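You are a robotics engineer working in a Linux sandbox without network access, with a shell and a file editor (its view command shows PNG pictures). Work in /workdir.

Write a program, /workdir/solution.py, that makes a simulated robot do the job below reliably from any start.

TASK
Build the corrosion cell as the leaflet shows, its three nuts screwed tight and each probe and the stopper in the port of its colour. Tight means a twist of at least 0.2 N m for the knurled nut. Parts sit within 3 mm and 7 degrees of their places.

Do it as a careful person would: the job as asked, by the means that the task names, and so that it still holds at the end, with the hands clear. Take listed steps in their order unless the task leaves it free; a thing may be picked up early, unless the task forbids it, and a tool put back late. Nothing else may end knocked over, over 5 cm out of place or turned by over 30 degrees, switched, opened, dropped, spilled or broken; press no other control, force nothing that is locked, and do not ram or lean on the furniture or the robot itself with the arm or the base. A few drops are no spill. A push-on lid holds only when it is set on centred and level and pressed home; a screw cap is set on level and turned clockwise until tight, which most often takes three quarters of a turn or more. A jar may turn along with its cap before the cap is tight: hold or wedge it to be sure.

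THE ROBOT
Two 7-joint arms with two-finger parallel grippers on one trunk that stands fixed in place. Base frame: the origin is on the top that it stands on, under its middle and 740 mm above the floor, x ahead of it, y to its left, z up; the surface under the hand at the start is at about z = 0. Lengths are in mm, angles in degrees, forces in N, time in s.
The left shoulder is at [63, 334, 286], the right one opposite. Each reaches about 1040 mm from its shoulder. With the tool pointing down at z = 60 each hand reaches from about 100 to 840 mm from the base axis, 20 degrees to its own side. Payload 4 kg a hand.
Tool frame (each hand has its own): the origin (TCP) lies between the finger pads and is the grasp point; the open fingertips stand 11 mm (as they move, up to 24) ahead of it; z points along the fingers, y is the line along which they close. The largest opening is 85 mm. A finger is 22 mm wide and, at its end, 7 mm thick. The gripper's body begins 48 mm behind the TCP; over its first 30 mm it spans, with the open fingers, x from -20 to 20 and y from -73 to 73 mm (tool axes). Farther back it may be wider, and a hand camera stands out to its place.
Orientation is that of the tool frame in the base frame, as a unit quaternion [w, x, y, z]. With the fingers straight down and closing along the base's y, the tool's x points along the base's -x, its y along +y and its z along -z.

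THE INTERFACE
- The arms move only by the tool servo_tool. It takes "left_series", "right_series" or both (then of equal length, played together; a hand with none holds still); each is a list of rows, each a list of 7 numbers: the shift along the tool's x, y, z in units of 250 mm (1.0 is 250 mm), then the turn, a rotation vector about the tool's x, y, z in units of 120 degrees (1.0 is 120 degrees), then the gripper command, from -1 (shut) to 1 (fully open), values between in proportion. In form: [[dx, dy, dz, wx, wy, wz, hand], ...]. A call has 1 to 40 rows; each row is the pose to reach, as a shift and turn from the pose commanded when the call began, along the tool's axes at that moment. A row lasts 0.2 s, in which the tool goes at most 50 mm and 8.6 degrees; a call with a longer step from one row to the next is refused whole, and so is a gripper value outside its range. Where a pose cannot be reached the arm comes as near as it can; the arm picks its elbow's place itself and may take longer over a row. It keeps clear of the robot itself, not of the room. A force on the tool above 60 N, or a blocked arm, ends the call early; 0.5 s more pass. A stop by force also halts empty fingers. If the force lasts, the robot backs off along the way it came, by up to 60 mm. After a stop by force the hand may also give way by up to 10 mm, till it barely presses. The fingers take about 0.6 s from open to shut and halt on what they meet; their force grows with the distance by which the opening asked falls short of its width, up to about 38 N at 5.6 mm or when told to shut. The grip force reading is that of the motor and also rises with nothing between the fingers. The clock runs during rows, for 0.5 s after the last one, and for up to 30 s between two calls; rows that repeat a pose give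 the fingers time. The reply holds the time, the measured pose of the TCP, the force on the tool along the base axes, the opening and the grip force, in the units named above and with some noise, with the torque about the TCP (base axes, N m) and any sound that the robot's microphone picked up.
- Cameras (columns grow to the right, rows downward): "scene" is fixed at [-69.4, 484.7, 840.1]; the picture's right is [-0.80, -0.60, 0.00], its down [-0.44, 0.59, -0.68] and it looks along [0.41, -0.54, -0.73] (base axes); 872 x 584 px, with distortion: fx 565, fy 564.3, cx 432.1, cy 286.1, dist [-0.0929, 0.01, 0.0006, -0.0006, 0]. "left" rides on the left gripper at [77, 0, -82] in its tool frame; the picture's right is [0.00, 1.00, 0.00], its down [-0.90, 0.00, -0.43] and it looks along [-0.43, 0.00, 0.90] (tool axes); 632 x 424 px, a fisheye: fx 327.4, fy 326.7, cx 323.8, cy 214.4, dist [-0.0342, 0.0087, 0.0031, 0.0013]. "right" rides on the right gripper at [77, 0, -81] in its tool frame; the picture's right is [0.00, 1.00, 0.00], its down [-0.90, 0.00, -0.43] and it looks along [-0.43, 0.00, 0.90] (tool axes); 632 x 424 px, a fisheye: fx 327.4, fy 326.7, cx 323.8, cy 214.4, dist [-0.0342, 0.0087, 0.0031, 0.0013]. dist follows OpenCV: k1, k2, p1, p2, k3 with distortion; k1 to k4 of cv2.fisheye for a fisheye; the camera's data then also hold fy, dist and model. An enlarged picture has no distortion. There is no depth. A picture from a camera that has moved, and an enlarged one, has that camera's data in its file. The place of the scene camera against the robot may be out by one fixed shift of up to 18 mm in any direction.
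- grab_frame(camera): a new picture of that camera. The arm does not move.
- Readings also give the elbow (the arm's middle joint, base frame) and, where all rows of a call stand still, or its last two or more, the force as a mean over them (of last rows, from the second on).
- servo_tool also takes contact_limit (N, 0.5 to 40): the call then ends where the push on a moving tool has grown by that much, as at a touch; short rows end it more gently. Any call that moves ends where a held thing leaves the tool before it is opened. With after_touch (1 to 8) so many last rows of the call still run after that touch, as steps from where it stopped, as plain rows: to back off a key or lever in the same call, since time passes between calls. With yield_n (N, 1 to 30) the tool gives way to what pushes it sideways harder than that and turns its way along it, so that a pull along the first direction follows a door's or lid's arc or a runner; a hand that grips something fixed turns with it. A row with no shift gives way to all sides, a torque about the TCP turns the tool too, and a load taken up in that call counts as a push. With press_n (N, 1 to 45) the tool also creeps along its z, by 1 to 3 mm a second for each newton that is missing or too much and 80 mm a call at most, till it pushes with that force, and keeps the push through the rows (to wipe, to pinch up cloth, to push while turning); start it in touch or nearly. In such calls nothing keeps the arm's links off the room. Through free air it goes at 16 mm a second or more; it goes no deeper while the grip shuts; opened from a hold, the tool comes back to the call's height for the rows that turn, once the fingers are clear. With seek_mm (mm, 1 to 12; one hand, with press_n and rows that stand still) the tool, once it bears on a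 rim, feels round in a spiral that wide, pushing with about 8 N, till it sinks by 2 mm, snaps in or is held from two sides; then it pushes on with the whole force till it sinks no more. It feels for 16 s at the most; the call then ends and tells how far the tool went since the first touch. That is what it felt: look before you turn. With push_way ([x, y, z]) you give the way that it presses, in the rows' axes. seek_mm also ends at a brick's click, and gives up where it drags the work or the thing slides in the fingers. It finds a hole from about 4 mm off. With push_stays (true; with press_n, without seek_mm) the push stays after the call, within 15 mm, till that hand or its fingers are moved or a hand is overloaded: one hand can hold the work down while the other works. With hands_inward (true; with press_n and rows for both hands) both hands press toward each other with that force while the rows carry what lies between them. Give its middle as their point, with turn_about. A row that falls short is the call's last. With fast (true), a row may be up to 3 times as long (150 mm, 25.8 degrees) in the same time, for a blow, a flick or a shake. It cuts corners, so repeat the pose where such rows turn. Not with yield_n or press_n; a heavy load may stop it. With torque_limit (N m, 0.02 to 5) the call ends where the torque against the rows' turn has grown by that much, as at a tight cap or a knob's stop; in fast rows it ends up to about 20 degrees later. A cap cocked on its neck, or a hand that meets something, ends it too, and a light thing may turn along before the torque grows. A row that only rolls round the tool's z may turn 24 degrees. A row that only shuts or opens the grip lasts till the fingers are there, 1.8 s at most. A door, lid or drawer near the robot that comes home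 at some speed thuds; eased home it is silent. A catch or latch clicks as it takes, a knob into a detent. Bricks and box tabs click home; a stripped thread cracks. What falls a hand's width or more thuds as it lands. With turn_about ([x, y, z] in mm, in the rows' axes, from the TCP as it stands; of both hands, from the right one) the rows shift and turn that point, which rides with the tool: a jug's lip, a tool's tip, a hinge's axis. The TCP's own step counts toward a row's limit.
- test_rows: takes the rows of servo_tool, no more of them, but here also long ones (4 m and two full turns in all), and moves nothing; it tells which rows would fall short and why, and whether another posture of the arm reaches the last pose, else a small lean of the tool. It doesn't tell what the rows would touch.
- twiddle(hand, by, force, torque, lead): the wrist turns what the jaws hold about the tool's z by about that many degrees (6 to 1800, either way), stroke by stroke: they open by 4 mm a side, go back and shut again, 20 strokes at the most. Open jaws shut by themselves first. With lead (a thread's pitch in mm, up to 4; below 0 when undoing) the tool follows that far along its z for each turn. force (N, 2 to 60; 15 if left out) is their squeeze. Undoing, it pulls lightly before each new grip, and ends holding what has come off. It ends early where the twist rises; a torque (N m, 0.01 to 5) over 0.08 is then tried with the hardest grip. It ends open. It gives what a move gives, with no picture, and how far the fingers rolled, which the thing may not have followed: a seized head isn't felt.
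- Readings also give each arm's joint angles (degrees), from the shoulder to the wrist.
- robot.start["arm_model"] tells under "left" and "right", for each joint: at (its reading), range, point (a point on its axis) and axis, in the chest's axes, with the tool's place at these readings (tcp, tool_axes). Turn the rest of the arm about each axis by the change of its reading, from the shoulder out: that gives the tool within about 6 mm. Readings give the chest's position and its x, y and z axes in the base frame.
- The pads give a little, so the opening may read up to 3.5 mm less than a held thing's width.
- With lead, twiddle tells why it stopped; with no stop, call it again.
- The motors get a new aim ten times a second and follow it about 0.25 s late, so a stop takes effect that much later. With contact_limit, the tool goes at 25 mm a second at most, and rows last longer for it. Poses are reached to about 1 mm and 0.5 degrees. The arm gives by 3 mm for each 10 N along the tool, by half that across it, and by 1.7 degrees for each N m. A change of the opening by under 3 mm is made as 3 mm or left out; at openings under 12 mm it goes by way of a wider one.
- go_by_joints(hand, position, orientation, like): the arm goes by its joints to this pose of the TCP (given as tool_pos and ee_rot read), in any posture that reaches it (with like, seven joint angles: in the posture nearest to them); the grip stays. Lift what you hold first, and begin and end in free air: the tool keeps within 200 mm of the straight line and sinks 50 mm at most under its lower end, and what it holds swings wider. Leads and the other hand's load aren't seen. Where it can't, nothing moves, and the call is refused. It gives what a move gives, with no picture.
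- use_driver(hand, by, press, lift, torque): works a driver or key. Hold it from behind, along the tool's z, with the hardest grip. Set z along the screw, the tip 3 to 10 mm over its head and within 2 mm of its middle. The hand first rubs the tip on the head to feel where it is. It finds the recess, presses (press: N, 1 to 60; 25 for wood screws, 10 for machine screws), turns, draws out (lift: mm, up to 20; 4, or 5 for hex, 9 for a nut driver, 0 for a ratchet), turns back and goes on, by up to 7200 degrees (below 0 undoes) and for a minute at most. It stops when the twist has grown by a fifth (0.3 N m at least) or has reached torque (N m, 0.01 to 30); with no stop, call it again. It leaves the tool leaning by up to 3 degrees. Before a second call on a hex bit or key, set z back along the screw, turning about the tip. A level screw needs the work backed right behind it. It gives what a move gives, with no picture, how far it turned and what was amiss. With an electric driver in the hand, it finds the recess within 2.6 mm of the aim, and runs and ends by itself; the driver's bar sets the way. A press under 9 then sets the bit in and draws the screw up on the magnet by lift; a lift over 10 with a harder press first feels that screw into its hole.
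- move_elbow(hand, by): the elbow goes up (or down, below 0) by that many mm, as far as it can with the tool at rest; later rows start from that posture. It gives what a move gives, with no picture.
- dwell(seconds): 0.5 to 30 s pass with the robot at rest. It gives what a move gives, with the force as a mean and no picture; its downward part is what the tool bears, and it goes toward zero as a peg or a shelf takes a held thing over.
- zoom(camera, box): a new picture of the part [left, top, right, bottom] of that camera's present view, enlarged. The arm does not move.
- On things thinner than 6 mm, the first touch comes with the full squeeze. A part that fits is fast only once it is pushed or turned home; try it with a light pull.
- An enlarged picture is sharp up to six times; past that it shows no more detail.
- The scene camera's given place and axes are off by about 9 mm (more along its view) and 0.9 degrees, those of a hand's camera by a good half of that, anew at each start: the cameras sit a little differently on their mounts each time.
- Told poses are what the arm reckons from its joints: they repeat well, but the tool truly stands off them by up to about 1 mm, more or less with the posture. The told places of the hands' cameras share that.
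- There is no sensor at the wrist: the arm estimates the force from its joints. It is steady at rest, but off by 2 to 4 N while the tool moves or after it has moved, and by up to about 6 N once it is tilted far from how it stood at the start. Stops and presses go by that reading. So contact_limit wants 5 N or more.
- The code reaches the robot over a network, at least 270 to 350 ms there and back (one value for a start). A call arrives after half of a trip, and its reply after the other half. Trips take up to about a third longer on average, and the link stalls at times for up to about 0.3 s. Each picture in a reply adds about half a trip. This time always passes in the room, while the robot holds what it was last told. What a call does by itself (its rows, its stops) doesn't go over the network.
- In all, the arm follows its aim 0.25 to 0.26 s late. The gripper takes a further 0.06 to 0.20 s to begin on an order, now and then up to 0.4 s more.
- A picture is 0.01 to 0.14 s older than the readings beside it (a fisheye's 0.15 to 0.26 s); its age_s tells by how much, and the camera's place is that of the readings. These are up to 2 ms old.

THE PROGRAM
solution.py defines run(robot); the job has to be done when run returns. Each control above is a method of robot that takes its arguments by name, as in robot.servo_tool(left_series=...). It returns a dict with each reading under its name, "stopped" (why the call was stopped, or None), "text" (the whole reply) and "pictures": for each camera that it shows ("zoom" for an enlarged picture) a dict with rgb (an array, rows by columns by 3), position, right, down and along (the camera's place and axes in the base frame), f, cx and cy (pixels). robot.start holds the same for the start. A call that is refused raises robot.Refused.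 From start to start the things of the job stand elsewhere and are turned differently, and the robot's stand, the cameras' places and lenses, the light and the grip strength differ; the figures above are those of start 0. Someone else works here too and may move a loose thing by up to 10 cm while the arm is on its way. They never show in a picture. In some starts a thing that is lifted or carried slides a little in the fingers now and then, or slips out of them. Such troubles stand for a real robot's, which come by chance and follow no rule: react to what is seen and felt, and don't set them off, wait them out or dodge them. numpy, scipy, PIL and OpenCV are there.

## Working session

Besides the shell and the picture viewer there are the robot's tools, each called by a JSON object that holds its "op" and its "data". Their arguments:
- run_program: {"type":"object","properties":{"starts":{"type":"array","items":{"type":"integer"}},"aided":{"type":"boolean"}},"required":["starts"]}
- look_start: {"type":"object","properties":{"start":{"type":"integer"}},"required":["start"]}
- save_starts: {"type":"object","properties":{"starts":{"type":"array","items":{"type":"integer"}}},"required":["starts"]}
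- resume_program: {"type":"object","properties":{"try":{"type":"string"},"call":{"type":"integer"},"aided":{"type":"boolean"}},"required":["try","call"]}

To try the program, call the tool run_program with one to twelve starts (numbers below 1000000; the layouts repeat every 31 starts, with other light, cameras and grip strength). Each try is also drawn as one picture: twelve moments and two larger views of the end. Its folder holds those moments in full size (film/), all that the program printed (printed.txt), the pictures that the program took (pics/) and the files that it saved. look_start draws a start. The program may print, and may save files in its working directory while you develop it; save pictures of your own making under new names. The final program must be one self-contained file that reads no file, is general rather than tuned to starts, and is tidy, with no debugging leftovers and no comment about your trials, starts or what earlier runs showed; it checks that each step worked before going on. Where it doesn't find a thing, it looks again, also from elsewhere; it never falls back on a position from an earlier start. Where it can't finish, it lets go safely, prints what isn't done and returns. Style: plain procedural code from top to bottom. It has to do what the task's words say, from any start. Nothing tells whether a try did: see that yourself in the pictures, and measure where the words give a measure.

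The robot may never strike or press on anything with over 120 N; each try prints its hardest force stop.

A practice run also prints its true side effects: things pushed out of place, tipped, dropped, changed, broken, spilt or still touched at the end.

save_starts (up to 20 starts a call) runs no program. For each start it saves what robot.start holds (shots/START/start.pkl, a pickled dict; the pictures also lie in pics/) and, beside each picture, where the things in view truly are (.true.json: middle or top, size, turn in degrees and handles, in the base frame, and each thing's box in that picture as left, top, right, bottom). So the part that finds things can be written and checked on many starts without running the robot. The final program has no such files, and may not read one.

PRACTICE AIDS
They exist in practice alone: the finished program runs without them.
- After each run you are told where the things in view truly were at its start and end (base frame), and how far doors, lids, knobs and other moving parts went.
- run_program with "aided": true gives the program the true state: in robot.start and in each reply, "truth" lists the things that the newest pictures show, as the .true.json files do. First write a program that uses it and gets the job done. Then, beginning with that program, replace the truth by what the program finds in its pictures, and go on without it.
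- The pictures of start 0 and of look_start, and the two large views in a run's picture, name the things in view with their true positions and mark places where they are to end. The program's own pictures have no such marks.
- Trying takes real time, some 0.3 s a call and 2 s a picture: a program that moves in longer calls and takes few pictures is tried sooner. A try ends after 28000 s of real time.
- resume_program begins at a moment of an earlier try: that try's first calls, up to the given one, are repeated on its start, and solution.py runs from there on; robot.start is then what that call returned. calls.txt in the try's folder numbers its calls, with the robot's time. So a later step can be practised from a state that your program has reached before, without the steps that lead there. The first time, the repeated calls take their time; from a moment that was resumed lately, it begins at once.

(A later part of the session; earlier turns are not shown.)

```bash
cd /workdir && ls -la . src dev runs | head -100
```

```text
.:
total 84
drwxr-xr-x  9 agent agent  4096 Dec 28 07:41 .
drwxr-xr-x 22 root  root   4096 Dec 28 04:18 ..
drwxr-xr-x  2 agent agent  4096 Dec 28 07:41 dev
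drwxr-xr-x  2 agent agent  4096 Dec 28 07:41 old
drwxr-xr-x  2 agent agent  4096 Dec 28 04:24 pics
drwxr-xr-x 27 agent agent  4096 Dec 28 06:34 runs
drwxr-xr-x 22 agent agent  4096 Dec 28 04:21 shots
-rw-r--r--  1 agent agent 39373 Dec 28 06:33 solution.py
drwxr-xr-x  2 agent agent  4096 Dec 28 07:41 src
drwxr-xr-x  3 agent agent  4096 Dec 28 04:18 start0

dev:
total 136
drwxr-xr-x 2 agent agent 4096 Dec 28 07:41 .
drwxr-xr-x 9 agent agent 4096 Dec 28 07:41 ..
-rw-r--r-- 1 agent agent  706 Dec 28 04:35 a1.py
-rw-r--r-- 1 agent agent 2639 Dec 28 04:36 a2.py
-rw-r--r-- 1 agent agent 2000 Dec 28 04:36 a3.py
-rw-r--r-- 1 agent agent  681 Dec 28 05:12 a4.py
-rw-r--r-- 1 agent agent 1313 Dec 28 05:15 a5.py
-rw-r--r-- 1 agent agent  832 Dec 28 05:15 a6.py
-rw-r--r-- 1 agent agent 2576 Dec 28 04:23 base.py
-rw-r--r-- 1 agent agent 1245 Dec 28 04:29 chk.py
-rw-r--r-- 1 agent agent 3968 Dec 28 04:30 exp1.py
-rw-r--r-- 1 agent agent 3310 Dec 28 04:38 exp2.py
-rw-r--r-- 1 agent agent 2151 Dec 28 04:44 exp3.py
-rw-r--r-- 1 agent agent 2420 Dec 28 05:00 exp4.py
-rw-r--r-- 1 agent agent 1437 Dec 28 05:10 exp5.py
-rw-r--r-- 1 agent agent 1921 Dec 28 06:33 exp6.py
-rw-r--r-- 1 agent agent 2130 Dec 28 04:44 expc.py
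-rw-r--r-- 1 agent agent 3005 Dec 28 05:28 log.py
-rw-r--r-- 1 agent agent  711 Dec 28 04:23 mont.py
-rw-r--r-- 1 agent agent 2099 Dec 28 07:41 off.py
-rw-r--r-- 1 agent agent 4031 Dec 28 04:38 p1_motion.py
-rw-r--r-- 1 agent agent 3798 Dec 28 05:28 p4_aided_old.py
-rw-r--r-- 1 agent agent 1039 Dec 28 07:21 show.py
-rw-r--r-- 1 agent agent 2562 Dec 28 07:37 t_bundle.py
-rw-r--r-- 1 agent agent  736 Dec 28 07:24 t_cal.py
-rw-r--r-- 1 agent agent 1744 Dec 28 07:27 t_col.py
-rw-r--r-- 1 agent agent 1099 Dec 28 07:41 t_find.py
-rw-r--r-- 1 agent agent 1881 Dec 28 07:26 t_geo.py
-rw-r--r-- 1 agent agent 1702 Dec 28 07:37 t_held.py
-rw-r--r-- 1 agent agent  960 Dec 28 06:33 t_nut.py
-rw-r--r-- 1 agent agent  646 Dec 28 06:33 t_nut2.py
-rw-r--r-- 1 agent agent 1346 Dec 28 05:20 t_plan.py
-rw-r--r-- 1 agent agent 1905 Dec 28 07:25 t_take.py
-rw-r--r-- 1 agent agent 1069 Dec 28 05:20 truth.py

runs:
total 108
drwxr-xr-x 27 agent agent 4096 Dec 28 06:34 .
drwxr-xr-x  9 agent agent 4096 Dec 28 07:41 ..
drwxr-xr-x  4 agent agent 4096 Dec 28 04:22 002_start0
drwxr-xr-x  4 agent agent 4096 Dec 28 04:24 003_start0
drwxr-xr-x  4 agent agent 4096 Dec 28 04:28 004_start0
drwxr-xr-x  4 agent agent 4096 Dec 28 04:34 005_start0
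drwxr-xr-x  4 agent agent 4096 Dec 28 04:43 006_start0
drwxr-xr-x  4 agent agent 4096 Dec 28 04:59 007_start0
drwxr-xr-x  4 agent agent 4096 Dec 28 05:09 008_start0
drwxr-xr-x  4 agent agent 4096 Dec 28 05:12 009_start0
drwxr-xr-x  4 agent agent 4096 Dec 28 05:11 009_start1
drwxr-xr-x  4 agent agent 4096 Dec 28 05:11 009_start3
drwxr-xr-x  4 agent agent 4096 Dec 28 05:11 009_start6
drwxr-xr-x  4 agent agent 4096 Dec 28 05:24 010_start1
drwxr-xr-x  4 agent agent 4096 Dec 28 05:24 010_start12
drwxr-xr-x  4 agent agent 4096 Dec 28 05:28 010_start3
drwxr-xr-x  4 agent agent 4096 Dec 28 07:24 011_start1
drwxr-xr-x  4 agent agent 4096 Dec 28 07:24 011_start10
drwxr-xr-x  4 agent agent 4096 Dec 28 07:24 011_start11
drwxr-xr-x  4 agent agent 4096 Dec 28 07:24 011_start12
drwxr-xr-x  4 agent agent 4096 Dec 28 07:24 011_start14
drwxr-xr-x  4 agent agent 4096 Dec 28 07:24 011_start18
drwxr-xr-x  4 agent agent 4096 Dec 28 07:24 011_start2
drwxr-xr-x  4 agent agent 4096 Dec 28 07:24 011_start3
drwxr-xr-x  4 agent agent 4096 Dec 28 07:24 011_start6
drwxr-xr-x  4 agent agent 4096 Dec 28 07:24 011_start7
drwxr-xr-x  4 agent agent 4096 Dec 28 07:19 012_start7

src:
total 80
drwxr-xr-x 2 agent agent  4096 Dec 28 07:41 .
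drwxr-xr-x 9 agent agent  4096 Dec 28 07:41 ..
-rw-r--r-- 1 agent agent  5701 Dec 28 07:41 p0_head.py
-rw-r--r-- 1 agent agent  5709 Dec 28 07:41 p1_motion.py
-rw-r--r-- 1 agent agent 10904 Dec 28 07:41 p2_plan.py
-rw-r--r-- 1 agent agent 15470 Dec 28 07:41 p3_camera.py
-rw-r--r-- 1 agent agent 12754 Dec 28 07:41 p4_find.py
-rw-r--r-- 1 agent agent 10272 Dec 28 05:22 p5_task.py
```

```bash
cd /workdir && cat src/p0_head.py src/p1_motion.py
```

```text
"""Builds the corrosion cell: disc, cap, tube, lid, three nuts, then the probes and the stopper.

Lengths are in mm and angles in degrees, in the base frame unless noted. A hand's heading is the
bearing of its camera side; its lean tips the wrist toward that side. A thing's place is the middle
of its foot (for a probe, of the foot of its handle).
"""
import math
from types import SimpleNamespace

import cv2
import numpy as np
from scipy import ndimage
from scipy.optimize import least_squares
from scipy.spatial import ConvexHull
from scipy.spatial.transform import Rotation

# The robot.
HANDS = ("left", "right")
SIDE = {"left": 1, "right": -1}
SHOULDER = {"left": np.array([60.0, 330.0, 286.0]), "right": np.array([60.0, -330.0, 286.0])}
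UPPER_ARM, FOREARM, WRIST_TO_TCP = 420.8, 314.3, 309.4
CAMERA_PLACE = np.array([77.0, 0.0, -81.7])
CAMERA_AXES = Rotation.from_matrix([[0, -0.9026, -0.4305], [1, 0, 0], [0, -0.4305, 0.9026]]).as_matrix()
UP = np.array([0.0, 0.0, 1.0])
TRAVEL_HEIGHT, HOVER = 330.0, 120.0
SWEEPS = ((340, 0), (260, 60), (480, -60))
MAP_STEP = 3.0
MAP_X, MAP_Y = np.arange(-150.0, 750.0, MAP_STEP), np.arange(-675.0, 720.0, MAP_STEP)

# The kit. width: between the pads; gap: from the foot up to the fingertips; wall: from the axis to the grip.
SHAPES = {
    "disc": SimpleNamespace(radius=19.65, height=14.0, width=40.0, gap=6.5, wall=0.0),
    "cap": SimpleNamespace(radius=25.8, height=12.0, width=51.5, gap=3.0, wall=0.0),
    "tube": SimpleNamespace(radius=55.2, height=80.0, width=5.0, gap=56.0, wall=52.6),
    "lid": SimpleNamespace(radius=83.4, height=30.0, width=27.3, gap=14.0, wall=0.0),
    "nut": SimpleNamespace(radius=12.9, height=16.0, width=26.5, gap=3.0, wall=0.0),
    "probe": SimpleNamespace(radius=8.15, height=26.0, width=16.8, gap=5.0, wall=0.0),
}
SEAT_HEIGHT = {"disc": 14.0, "cap": 19.0, "tube": 14.0, "lid": 94.0, "nut": 110.0}
PLATE_HALF, PLATE_TOP, RING_RADIUS, RING_TOP = 85.0, 14.0, 24.7, 17.3
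STUD_RADIUS, STUD_BEARINGS, STUD_TOP = 68.5, (90.0, 200.0, 340.0), 121.0
LID_THICKNESS, LID_FLAT, BOSS_RADIUS, PORT_RADIUS = 10.0, 65.8, 13.5, 35.9
PAINT_RADIUS, PAINT_RISE, STUD_HOLE, TUBE_BORE, NUT_HUB = 12.3, 1.7, 3.4, 50.1, 5.2
BORES = {"cap": 11.9, "nut": 3.0}
HOLDER_HALF, HOLDER_TOP = (82.0, 50.3), 100.0
LEAFLET_HALF, LEAFLET_DEPTH, LEAFLET_TOP = 210.0, 145.0, 264.0
FIXTURES = ("leaflet", "base", "holder")
NUTS = ("first nut", "second nut", "third nut")
# In the leaflet's order: colour, length of rod under the handle, bearing of the port on the lid (None: the boss).
PROBES = {
    "reference electrode": ("blue", 86.0, None),
    "first graphite electrode": ("red", 62.0, 18.0),
    "second graphite electrode": ("red", 62.0, 162.0),
    "port stopper": ("black", 16.0, 306.0),
    "temperature probe": ("yellow", 54.0, 234.0),
    "gas tube": ("green", 70.0, 90.0),
}

# Colours against the table's: middle and spread of log brightness, log red over green and log blue over green.
COLOURS = {
    "plate": ((-0.66, 0.03, 0.01), (0.22, 0.04, 0.04)),
    "grey": ((-0.33, 0.01, 0.03), (0.1, 0.03, 0.03)),
    "white": ((0.45, 0.02, -0.02), (0.15, 0.04, 0.04)),
    "cream": ((0.03, 0.04, -0.06), (0.25, 0.025, 0.02)),
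    "teal": ((-0.2, -0.11, 0.02), (0.25, 0.04, 0.035)),
    "brass": ((0.0, 0.2, -0.62), (0.7, 0.15, 0.2)),
    "orange": ((-0.16, 0.66, -0.87), (0.5, 0.14, 0.25)),
    "red": ((-0.6, 1.1, -0.15), (0.6, 0.35, 0.2)),
    "green": ((-0.8, -0.73, -0.64), (0.6, 0.28, 0.2)),
    "yellow": ((-0.2, 0.24, -1.3), (0.6, 0.12, 0.35)),
    "blue": ((-0.5, -0.38, 0.54), (0.6, 0.22, 0.18)),
    "black": ((-1.25, 0.04, 0.0), (0.35, 0.08, 0.08)),
}
# The share of a thing's edges that a picture must bear out.
LEAST_SUPPORT = {"base": 0.55, "holder": 0.4, "leaflet": 0.3, "lid": 0.45, "tube": 0.2, "disc": 0.42, "cap": 0.5, "nut": 0.47, "probe": 0.4}

state = SimpleNamespace()


class Unfinished(Exception):
    """The job cannot go on."""


# ---------------------------------------------------------------- geometry

def turn(axis, degrees):
    return Rotation.from_rotvec(np.asarray(axis, float) * degrees, degrees=True).as_matrix()


def rotvec(R):
    return Rotation.from_matrix(R).as_rotvec(degrees=True)


def wrap(degrees):
    return (degrees + 180.0) % 360.0 - 180.0


def bearing(v):
    return math.degrees(math.atan2(v[1], v[0]))


def spoke(degrees):
    """Level unit vectors at these bearings."""
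    a = np.radians(degrees)
    return np.stack([np.cos(a), np.sin(a), np.zeros_like(a)], -1)


def apart(a, b):
    """Distance as seen from above."""
    return math.hypot(a[0] - b[0], a[1] - b[1])


def level_with(p, z):
    return np.array([p[0], p[1], z], float)


def circle(radius, z, count):
    return radius * spoke(np.arange(count) * 360.0 / count) + z * UP


def drum(radius, low, high, count):
    return np.vstack([circle(radius, low, count), circle(radius, high, count)])


def lid_rim(z, count):
    return np.maximum(circle(SHAPES["lid"].radius, z, count), [-math.inf, -LID_FLAT, -math.inf])


def grid(xs, ys, zs):
    return np.stack(np.meshgrid(xs, ys, zs, indexing="ij"), -1).reshape(-1, 3).astype(float)


def new_thing(name, at, yaw=0.0):
    kind = "nut" if name in NUTS else "probe" if name in PROBES else name
    return SimpleNamespace(name=name, kind=kind, at=np.array(at, float), axes=turn(UP, yaw), in_port=False)


def copy_of(thing):
    return SimpleNamespace(**vars(thing))


def yaw_of(thing):
    return bearing(thing.axes[:, 0])


def tilt_of(thing):
    return math.degrees(math.acos(np.clip(thing.axes[2, 2], -1, 1)))


def on(thing, points):
    """Points given in a thing's own frame, in the base frame."""
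    return thing.at + np.asarray(points, float) @ thing.axes.T


# ---------------------------------------------------------------- moving the arms

def tool_axes(heading, lean=0.0):
    return turn(UP, heading) @ np.diag([1.0, -1.0, -1.0]) @ turn([0, 1, 0], -lean)


def heading_of(R):
    return bearing(R[:, 1]) + 90.0


def fingertip(width):
    """How far the fingertips stand ahead of the TCP at this opening."""
    return math.sqrt(57.5 ** 2 - (width / 2 - 5.5) ** 2) - 33.0


def posture(hand, p, R):
    """Joint angles that put the tool there with the elbow up."""
    wrist = p - WRIST_TO_TCP * R[:, 2] - SHOULDER[hand]
    d, azimuth = np.linalg.norm(wrist), bearing(wrist)
    a, b = UPPER_ARM, FOREARM
    elbow = math.degrees(math.acos(np.clip((d * d - a * a - b * b) / (2 * a * b), -1, 1)))
    pitch = math.degrees(math.acos(wrist[2] / d) - math.acos(np.clip((a * a + d * d - b * b) / (2 * a * d), -1, 1)))
    M = (turn(UP, azimuth) @ turn([0, 1, 0], pitch + elbow)).T @ R @ turn(UP, 180)
    roll = (bearing(M[:, 2]) + 90) % 180 - 90
    M = turn(UP, -roll) @ M
    bend, spin = math.degrees(math.atan2(M[0, 2], M[2, 2])), math.degrees(math.atan2(M[1, 0], M[1, 1]))
    s = SIDE[hand]
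    return np.array([-s * azimuth, pitch, 0.0, elbow, s * roll, bend, s * spin])


def ask(method, **arguments):
    reply = getattr(state.robot, method)(**arguments)
    if "clock" in reply:
        state.now = reply
    return reply


def tool_pose(hand):
    w, x, y, z = state.now[hand + "_ee_rot"]
    return np.array(state.now[hand + "_tool_pos"], float), Rotation.from_quat([x, y, z, w]).as_matrix()


def track(hand, p, R, sure):
    """Keeps up the estimate of the pose last commanded, from which the next rows count."""
    measured_p, measured_R = tool_pose(hand)
    shift, twist = measured_p - p, rotvec(measured_R @ R.T)
    if not sure or np.linalg.norm(shift) > 1.5 or np.linalg.norm(twist) > 0.8:
        state.aim[hand], state.trust[hand] = (measured_p, measured_R), 1
        return
    n = state.trust[hand] = min(state.trust[hand] + 1, 4)
    state.aim[hand] = (p + shift / n, turn(twist, 1 / n) @ R)


def rows_to(hand, poses):
    p0, R0 = state.aim[hand]
    return np.array([[*(R0.T @ (p - p0) / 250), *(rotvec(R0.T @ R) / 120), state.grip[hand]] for p, R in poses]).tolist()


def play(hand, poses, **options):
    for first in range(0, len(poses), 40):
        chunk = poses[first:first + 40]
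        reply = ask("servo_tool", **{hand + "_series": rows_to(hand, chunk)}, **options)
        track(hand, *chunk[-1], sure=not reply["stopped"] and "press_n" not in options)
        if reply["stopped"]:
            break
    return reply


def steps(first, last, step):
    """Poses along the straight line from one pose to another."""
    (p0, R0), (p, R) = first, last
    twist = rotvec(R @ R0.T)
    n = max(1, math.ceil(np.linalg.norm(p - p0) / step), math.ceil(np.linalg.norm(twist) / 7))
    return [(p0 + (p - p0) * k / n, turn(twist, k / n) @ R0) for k in range(1, n + 1)]


def move(hand, p, R=None, step=30.0, **options):
    poses = steps(state.aim[hand], (p, state.aim[hand][1] if R is None else R), step)
    return play(hand, poses + poses[-1:], **options)


def set_opening(hand, width):
    state.grip[hand] = float(np.clip(width / 42.5 - 1, -1, 1))
    return play(hand, [state.aim[hand]] * 2)


def opening(hand):
    return float(state.now[hand + "_width"])


def around(hand, outward, radius, z, twist=0.0, lean=0.0):
    """A pose in polar terms about the hand's shoulder; outward is the angle away from the other arm."""
    azimuth = outward * SIDE[hand]
    return SHOULDER[hand] * [1, 1, 0] + radius * spoke(azimuth) + z * UP, tool_axes(azimuth + twist, lean)


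def swing(hand, p, R):
    """Goes by the joints, which also puts the elbow up again. Both ends must be high in free air."""
    x, y, z, w = Rotation.from_matrix(R).as_quat().tolist()
    try:
        reply = ask("go_by_joints", hand=hand, position=p.tolist(), orientation=[w, x, y, z], like=posture(hand, p, R).tolist())
    except state.robot.Refused:
        return False
    state.trust[hand] = 4
    track(hand, p, R, sure=not reply["stopped"])
    return np.linalg.norm(tool_pose(hand)[0] - p) < 10


def within_reach(hand, p, R):
    """The pose, drawn in toward the shoulder as far as the arm's length calls for."""
    wrist = p - WRIST_TO_TCP * R[:, 2] - SHOULDER[hand]
    excess = math.hypot(wrist[0], wrist[1]) - math.sqrt(max(715.0 ** 2 - wrist[2] ** 2, 0.0))
    return p - max(0.0, excess) * spoke(bearing(wrist)), R


def overhead(hand, p, R):
    """The upright pose at travelling height over a lower one."""
    if p[2] > TRAVEL_HEIGHT - 5:
        return p, R
    return within_reach(hand, level_with(p, TRAVEL_HEIGHT), tool_axes(heading_of(R)))


def rise(hand):
    if state.aim[hand][0][2] < TRAVEL_HEIGHT - 5:
        move(hand, *overhead(hand, *state.aim[hand]), step=40)


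def park(hand):
    if not state.parked[hand]:
        rise(hand)
        state.parked[hand] = swing(hand, *around(hand, 40, 350, 420))


def travel(hand, p, R):
    """Takes an empty hand up, over everything on the table and down to the pose. The other arm stands aside."""
    park(HANDS[1 - HANDS.index(hand)])
    rise(hand)
    state.parked[hand] = False
    top = overhead(hand, p, R)
    if not swing(hand, *top) and not (swing(hand, *around(hand, -10, 380, 400)) and swing(hand, *top)):
        return False
    if p[2] < top[0][2]:
        move(hand, p, R, step=40)
    return np.linalg.norm(tool_pose(hand)[0] - p) < 10


def reaches(hand, p, R):
    """Asks the robot whether a straight line from here ends at that pose."""
    reply = ask("test_rows", **{hand + "_series": rows_to(hand, [(p, R)])})
    return "fall short" not in reply["text"]
```

```bash
cd /workdir && cat src/p2_plan.py
```

```text
# ---------------------------------------------------------------- choosing grips that reach and touch nothing

def beads(points, radius=0.0):
    points = np.asarray(points, float)
    return np.column_stack([points, np.full(len(points), radius)])


def body(thing):
    """A thing's upper surface, as beads: rows of x, y, z and radius."""
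    if thing.kind == "base":
        side = np.linspace(-PLATE_HALF, PLATE_HALF, 15)
        studs = [STUD_RADIUS * spoke(a) + z * UP for a in STUD_BEARINGS for z in np.arange(STUD_TOP - 3, 14, -6)]
        parts = [beads(grid(side, side, [PLATE_TOP])), beads(circle(58.5, 22, 60), 3), beads(studs, 3)]
    elif thing.kind == "holder":
        x, y = HOLDER_HALF
        parts = [beads(grid(np.linspace(-x, x, 21), np.linspace(-y, y, 15), [HOLDER_TOP])),
                 beads(grid(np.linspace(-x, x, 15), [-y, y], [20, 40, 60, 80])),
                 beads(grid([-x, x], np.linspace(-y, y, 11), [20, 40, 60, 80])),
                 beads(grid(np.linspace(-x, x, 21), [-y - 4, y + 4], [4]))]
    elif thing.kind == "leaflet":
        panel = grid(np.linspace(-LEAFLET_HALF, LEAFLET_HALF, 29), np.linspace(0, LEAFLET_DEPTH, 23), [0])
        parts = [beads(panel + np.outer(panel[:, 1], UP) * LEAFLET_TOP / LEAFLET_DEPTH, 6)]
    elif thing.kind == "lid":
        rim = lid_rim(LID_THICKNESS, 60)
        parts = [beads(rim), beads(rim * [0.6, 0.6, 1]), beads(circle(BOSS_RADIUS, SHAPES["lid"].height, 12))]
    else:
        shape = SHAPES[thing.kind]
        top = shape.height + (8 if thing.kind == "probe" else 0)
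        parts = [beads(circle(shape.radius, z, int(shape.radius) + 4)) for z in np.arange(top, 0, -20)]
    rows = np.vstack(parts)
    return np.column_stack([on(thing, rows[:, :3]), rows[:, 3]])


def robot_body():
    """The trunk between the arms, and the arms' own columns."""
    pole = np.linspace([0, 0, 105], [-180, 0, 800], 50)
    plate = grid(np.linspace(-118, 76, 21), np.linspace(-32, 32, 7), [88, 112])
    parts = [beads(pole, 21), beads(plate, 3), beads(grid([0], [0], np.arange(0, 70, 10)), 54)]
    for x, y, z in SHOULDER.values():
        parts += [beads(grid([x], [y], np.arange(0, z, 15)), 56), beads([[x, y, z]], 80)]
    return np.vstack(parts)


def obstacles(without=()):
    return np.vstack([robot_body()] + [body(thing) for name, thing in state.things.items() if name not in without])


def hand_boxes(width):
    """The hand in its own frame, as the low and high corners of boxes."""
    half, tip = width / 2, fingertip(width)
    span = 64 + width / 8
    return np.array([
        [[-11, half, tip - 45], [11, half + 13, tip]],
        [[-11, -half - 13, tip - 45], [11, -half, tip]],
        [[-19, 0.7 * half, -60], [19, half + 33, tip - 41]],
        [[-19, -half - 33, -60], [19, -0.7 * half, tip - 41]],
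        [[-20, -span, -100], [20, span, -55]],
        [[-38, -42, -330], [38, 42, -82]],
        [[-54, -20, -118], [-30, 20, -82]],
        [[30, -16, -125], [104, 16, -78]],
        [[30, -50, -165], [82, 50, -138]],
    ], float)


def room(boxes, p, R, rows):
    """The least distance from boxes that ride on the tool to these beads, up to 40 mm."""
    local = (rows[:, :3] - p) @ R
    low, high = boxes[:, 0].min(0), boxes[:, 1].max(0)
    near = (np.abs(local - (low + high) / 2) < (high - low) / 2 + rows[:, 3:] + 40).all(1)
    outside = np.maximum(np.maximum(boxes[:, :1] - local[near], local[near] - boxes[:, 1:]), 0)
    return (np.linalg.norm(outside, axis=2) - rows[near, 3]).min(initial=40.0)


def clearance(p, R, width, way, rows):
    """The least distance from the hand to these beads as it comes down, and then along way to the pose."""
    boxes = hand_boxes(width)
    lowest = p[2] + np.minimum(boxes[:, 0] * R[2], boxes[:, 1] * R[2]).sum(1)
    if lowest[2:].min() < lowest[:2].min() + 15:
        return -1.0
    rows = rows[rows[:, 2] + rows[:, 3] > lowest.min() - 1]
    offsets = [back * way for back in (0, 35, 80, HOVER)] + [HOVER * way + up * UP for up in (70, 150)]
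    return min(room(boxes, p + offset, R, rows) for offset in offsets)


def strain(hand, p, R):
    """How awkward a pose is for the arm; infinite where it is out of reach."""
    distance = np.linalg.norm(p - WRIST_TO_TCP * R[:, 2] - SHOULDER[hand])
    if not 262 < distance < 700:
        return math.inf
    swing_angle, _, _, _, twist, bend, spin = np.abs(posture(hand, p, R))
    if swing_angle > 150 or bend > 110 or spin > 140:
        return math.inf
    return (spin / 60) ** 2 + (twist / 40) ** 2 + max(0, 310 - distance) / 5 + max(0, distance - 630) / 5


def pose_cost(hand, p, R, width, way, rows):
    cost = strain(hand, p, R)
    if math.isinf(cost):
        return cost
    least = clearance(p, R, width, way, rows)
    return math.inf if least < 3 else cost + 60 / least


def grip_pose(kind, at, heading, lean=0.0, side=1):
    """Where the tool stands when it holds a thing of this kind at that place."""
    shape, R = SHAPES[kind], tool_axes(heading, lean)
    gap = 3.0 if kind == "disc" and lean else shape.gap
    rise_of_corner = 8 * math.cos(math.radians(lean)) + 11 * abs(math.sin(math.radians(lean)))
    pinch = at + side * shape.wall * R[:, 1] + (gap + rise_of_corner) * UP
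    return pinch - (fingertip(shape.width) - 8) * R[:, 2], R


def way_in(kind, at, R):
    """Things on the table are approached along the fingers, everything else from straight above."""
    return -R[:, 2] if kind != "probe" and at[2] < 5 else UP


def heading_costs(hand, kind, at, headings, lean, side, spare, rows):
    rows = rows[np.hypot(*(rows[:, :2] - at[:2]).T) < 260 + 8 * abs(lean)]
    costs = []
    for heading in headings:
        p, R = grip_pose(kind, at, heading, lean, side)
        costs.append(pose_cost(hand, p, R, SHAPES[kind].width + spare, way_in(kind, at, R), rows))
    return np.array(costs)


def plan_carry(name, goal, hands, leans, shunned):
    """The cheapest way for one hand to take a thing and set it down at goal, or None."""
    thing, rows = state.things[name], obstacles([name])
    headings = np.arange(-180.0, 180.0, 10.0)
    keyed = goal.yaw is not None
    swivel = wrap(goal.yaw - yaw_of(thing)) if keyed else 0.0
    best = None
    for lean in leans:
        if best and best.cost < abs(lean) + 12:
            break
        for hand in hands:
            for side in (1, -1) if SHAPES[thing.kind].wall else (1,):
                take = heading_costs(hand, thing.kind, thing.at, headings, lean, side, 20, rows)
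                for earlier in shunned:
                    if (earlier.hand, earlier.lean) == (hand, lean):
                        take[np.abs(wrap(headings - earlier.take)) < 25] += 15
                if np.isinf(take).all():
                    continue
                leave = heading_costs(hand, thing.kind, goal.at, headings + swivel, lean, side, 12, rows)
                i = np.argmin(take + leave if keyed else take)
                j = i if keyed else np.argmin(leave)
                cost = take[i] + leave[j] + abs(lean)
                if cost < (best.cost if best else math.inf):
                    best = SimpleNamespace(hand=hand, lean=lean, side=side, take=headings[i], leave=headings[j] + swivel,
                                           goal=goal, cost=cost)
    return best


def resting_places(name):
    """Bare places on the table where a thing can be put down and taken again, the roomiest first."""
    rows, radius = obstacles([name]), SHAPES[state.things[name].kind].radius
    rows = rows[rows[:, 2] - rows[:, 3] < 200]
    places = []
    for at in grid(np.arange(130, 521, 20), np.arange(-400, 401, 20), [0]):
        free = (np.hypot(*(rows[:, :2] - at[:2]).T) - rows[:, 3]).min() - radius
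        on_table = (state.table @ [at[0], at[1], 1]).max() < -radius
        reach = [apart(at, SHOULDER[hand]) for hand in HANDS]
        if free > 15 and on_table and max(reach) < 660 and min(reach) > 200:
            places.append((min(free, 90) - 0.1 * abs(min(reach) - 400), at))
    chosen = []
    for _, at in sorted(places, key=lambda place: -place[0]):
        if all(apart(at, other) > 50 for other in chosen):
            chosen.append(at)
    return chosen[:8]


def plan_move(name, goal, shunned):
    """Plans the way to the seat; where no upright grip does it, the way to a resting place on the table."""
    thing = state.things[name]
    if thing.kind == "probe":
        return plan_carry(name, goal, HANDS, (0, 8, -8, 15, -15, 22, -22), shunned)
    best = plan_carry(name, goal, HANDS, (0,), shunned)
    if best and best.cost < 35:
        return best
    start = thing.at
    for at in resting_places(name):
        thing.at = at
        onward = plan_carry(name, goal, HANDS, (0,), ())
        thing.at = start
        if onward and onward.cost + 15 < (best.cost if best else math.inf):
            rest = SimpleNamespace(at=at, yaw=None, seat=False)
            first = plan_carry(name, rest, HANDS, (0, 15, -15, 25, -25, 35, 45), shunned)
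            if first and (not best or first.cost + 15 < best.cost + abs(first.lean)):
                return first
    return best


def plan_stance(name):
    """The hand, the middle heading and the sweep to either side with which a nut on its stud can be turned."""
    nut, rows = state.things[name], obstacles([name])
    headings = np.arange(-180.0, 180.0, 10.0)
    costs = {hand: heading_costs(hand, "nut", nut.at, headings, 0, 1, 16, rows) for hand in HANDS}
    options = []
    for hand in HANDS:
        for steps in (9, 7, 5, 3):
            worst = ndimage.maximum_filter1d(costs[hand], 2 * steps + 1, mode="wrap")
            options.append((worst.min() + 4 * (9 - steps), hand, headings[np.argmin(worst)], 10.0 * steps))
    cost, hand, heading, sweep = min(options)
    if math.isinf(cost):
        raise Unfinished(f"no hand can turn the {name}")
    return hand, heading, sweep




def twist_of(hand, p, R):
    return wrap(heading_of(R) - bearing(p - SHOULDER[hand]))


def route(hand, first, last):
    """Poses from one pose to another at its height: along a straight line that only gives way to the arm's own column."""
    shoulder, ends = SHOULDER[hand], (first, last)
    (a0, a1), (r0, r1) = [bearing(p - shoulder) for p, _ in ends], [apart(p, shoulder) for p, _ in ends]
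    t0, t1 = [twist_of(hand, p, R) for p, R in ends]
    lean0, lean1 = [turn(UP, -heading_of(R)) @ R for _, R in ends]
    span, poses = (a1 - a0) / 180, [first]
    for s in np.linspace(0.125, 1, 8):
        chord = max(np.sinc(span), 0.0) / (np.sinc(span * (1 - s)) * (1 - s) / r0 + np.sinc(span * s) * s / r1)
        azimuth = a0 + s * (a1 - a0)
        R = turn(UP, azimuth + t0 + s * (t1 - t0)) @ turn(rotvec(lean1 @ lean0.T), s) @ lean0
        p = level_with(shoulder, first[0][2]) + (r1 if s == 1 else max(chord, min(r0, r1, 240))) * spoke(azimuth)
        poses += steps(poses[-1], within_reach(hand, p, R), 36)
    return poses[1:]
```

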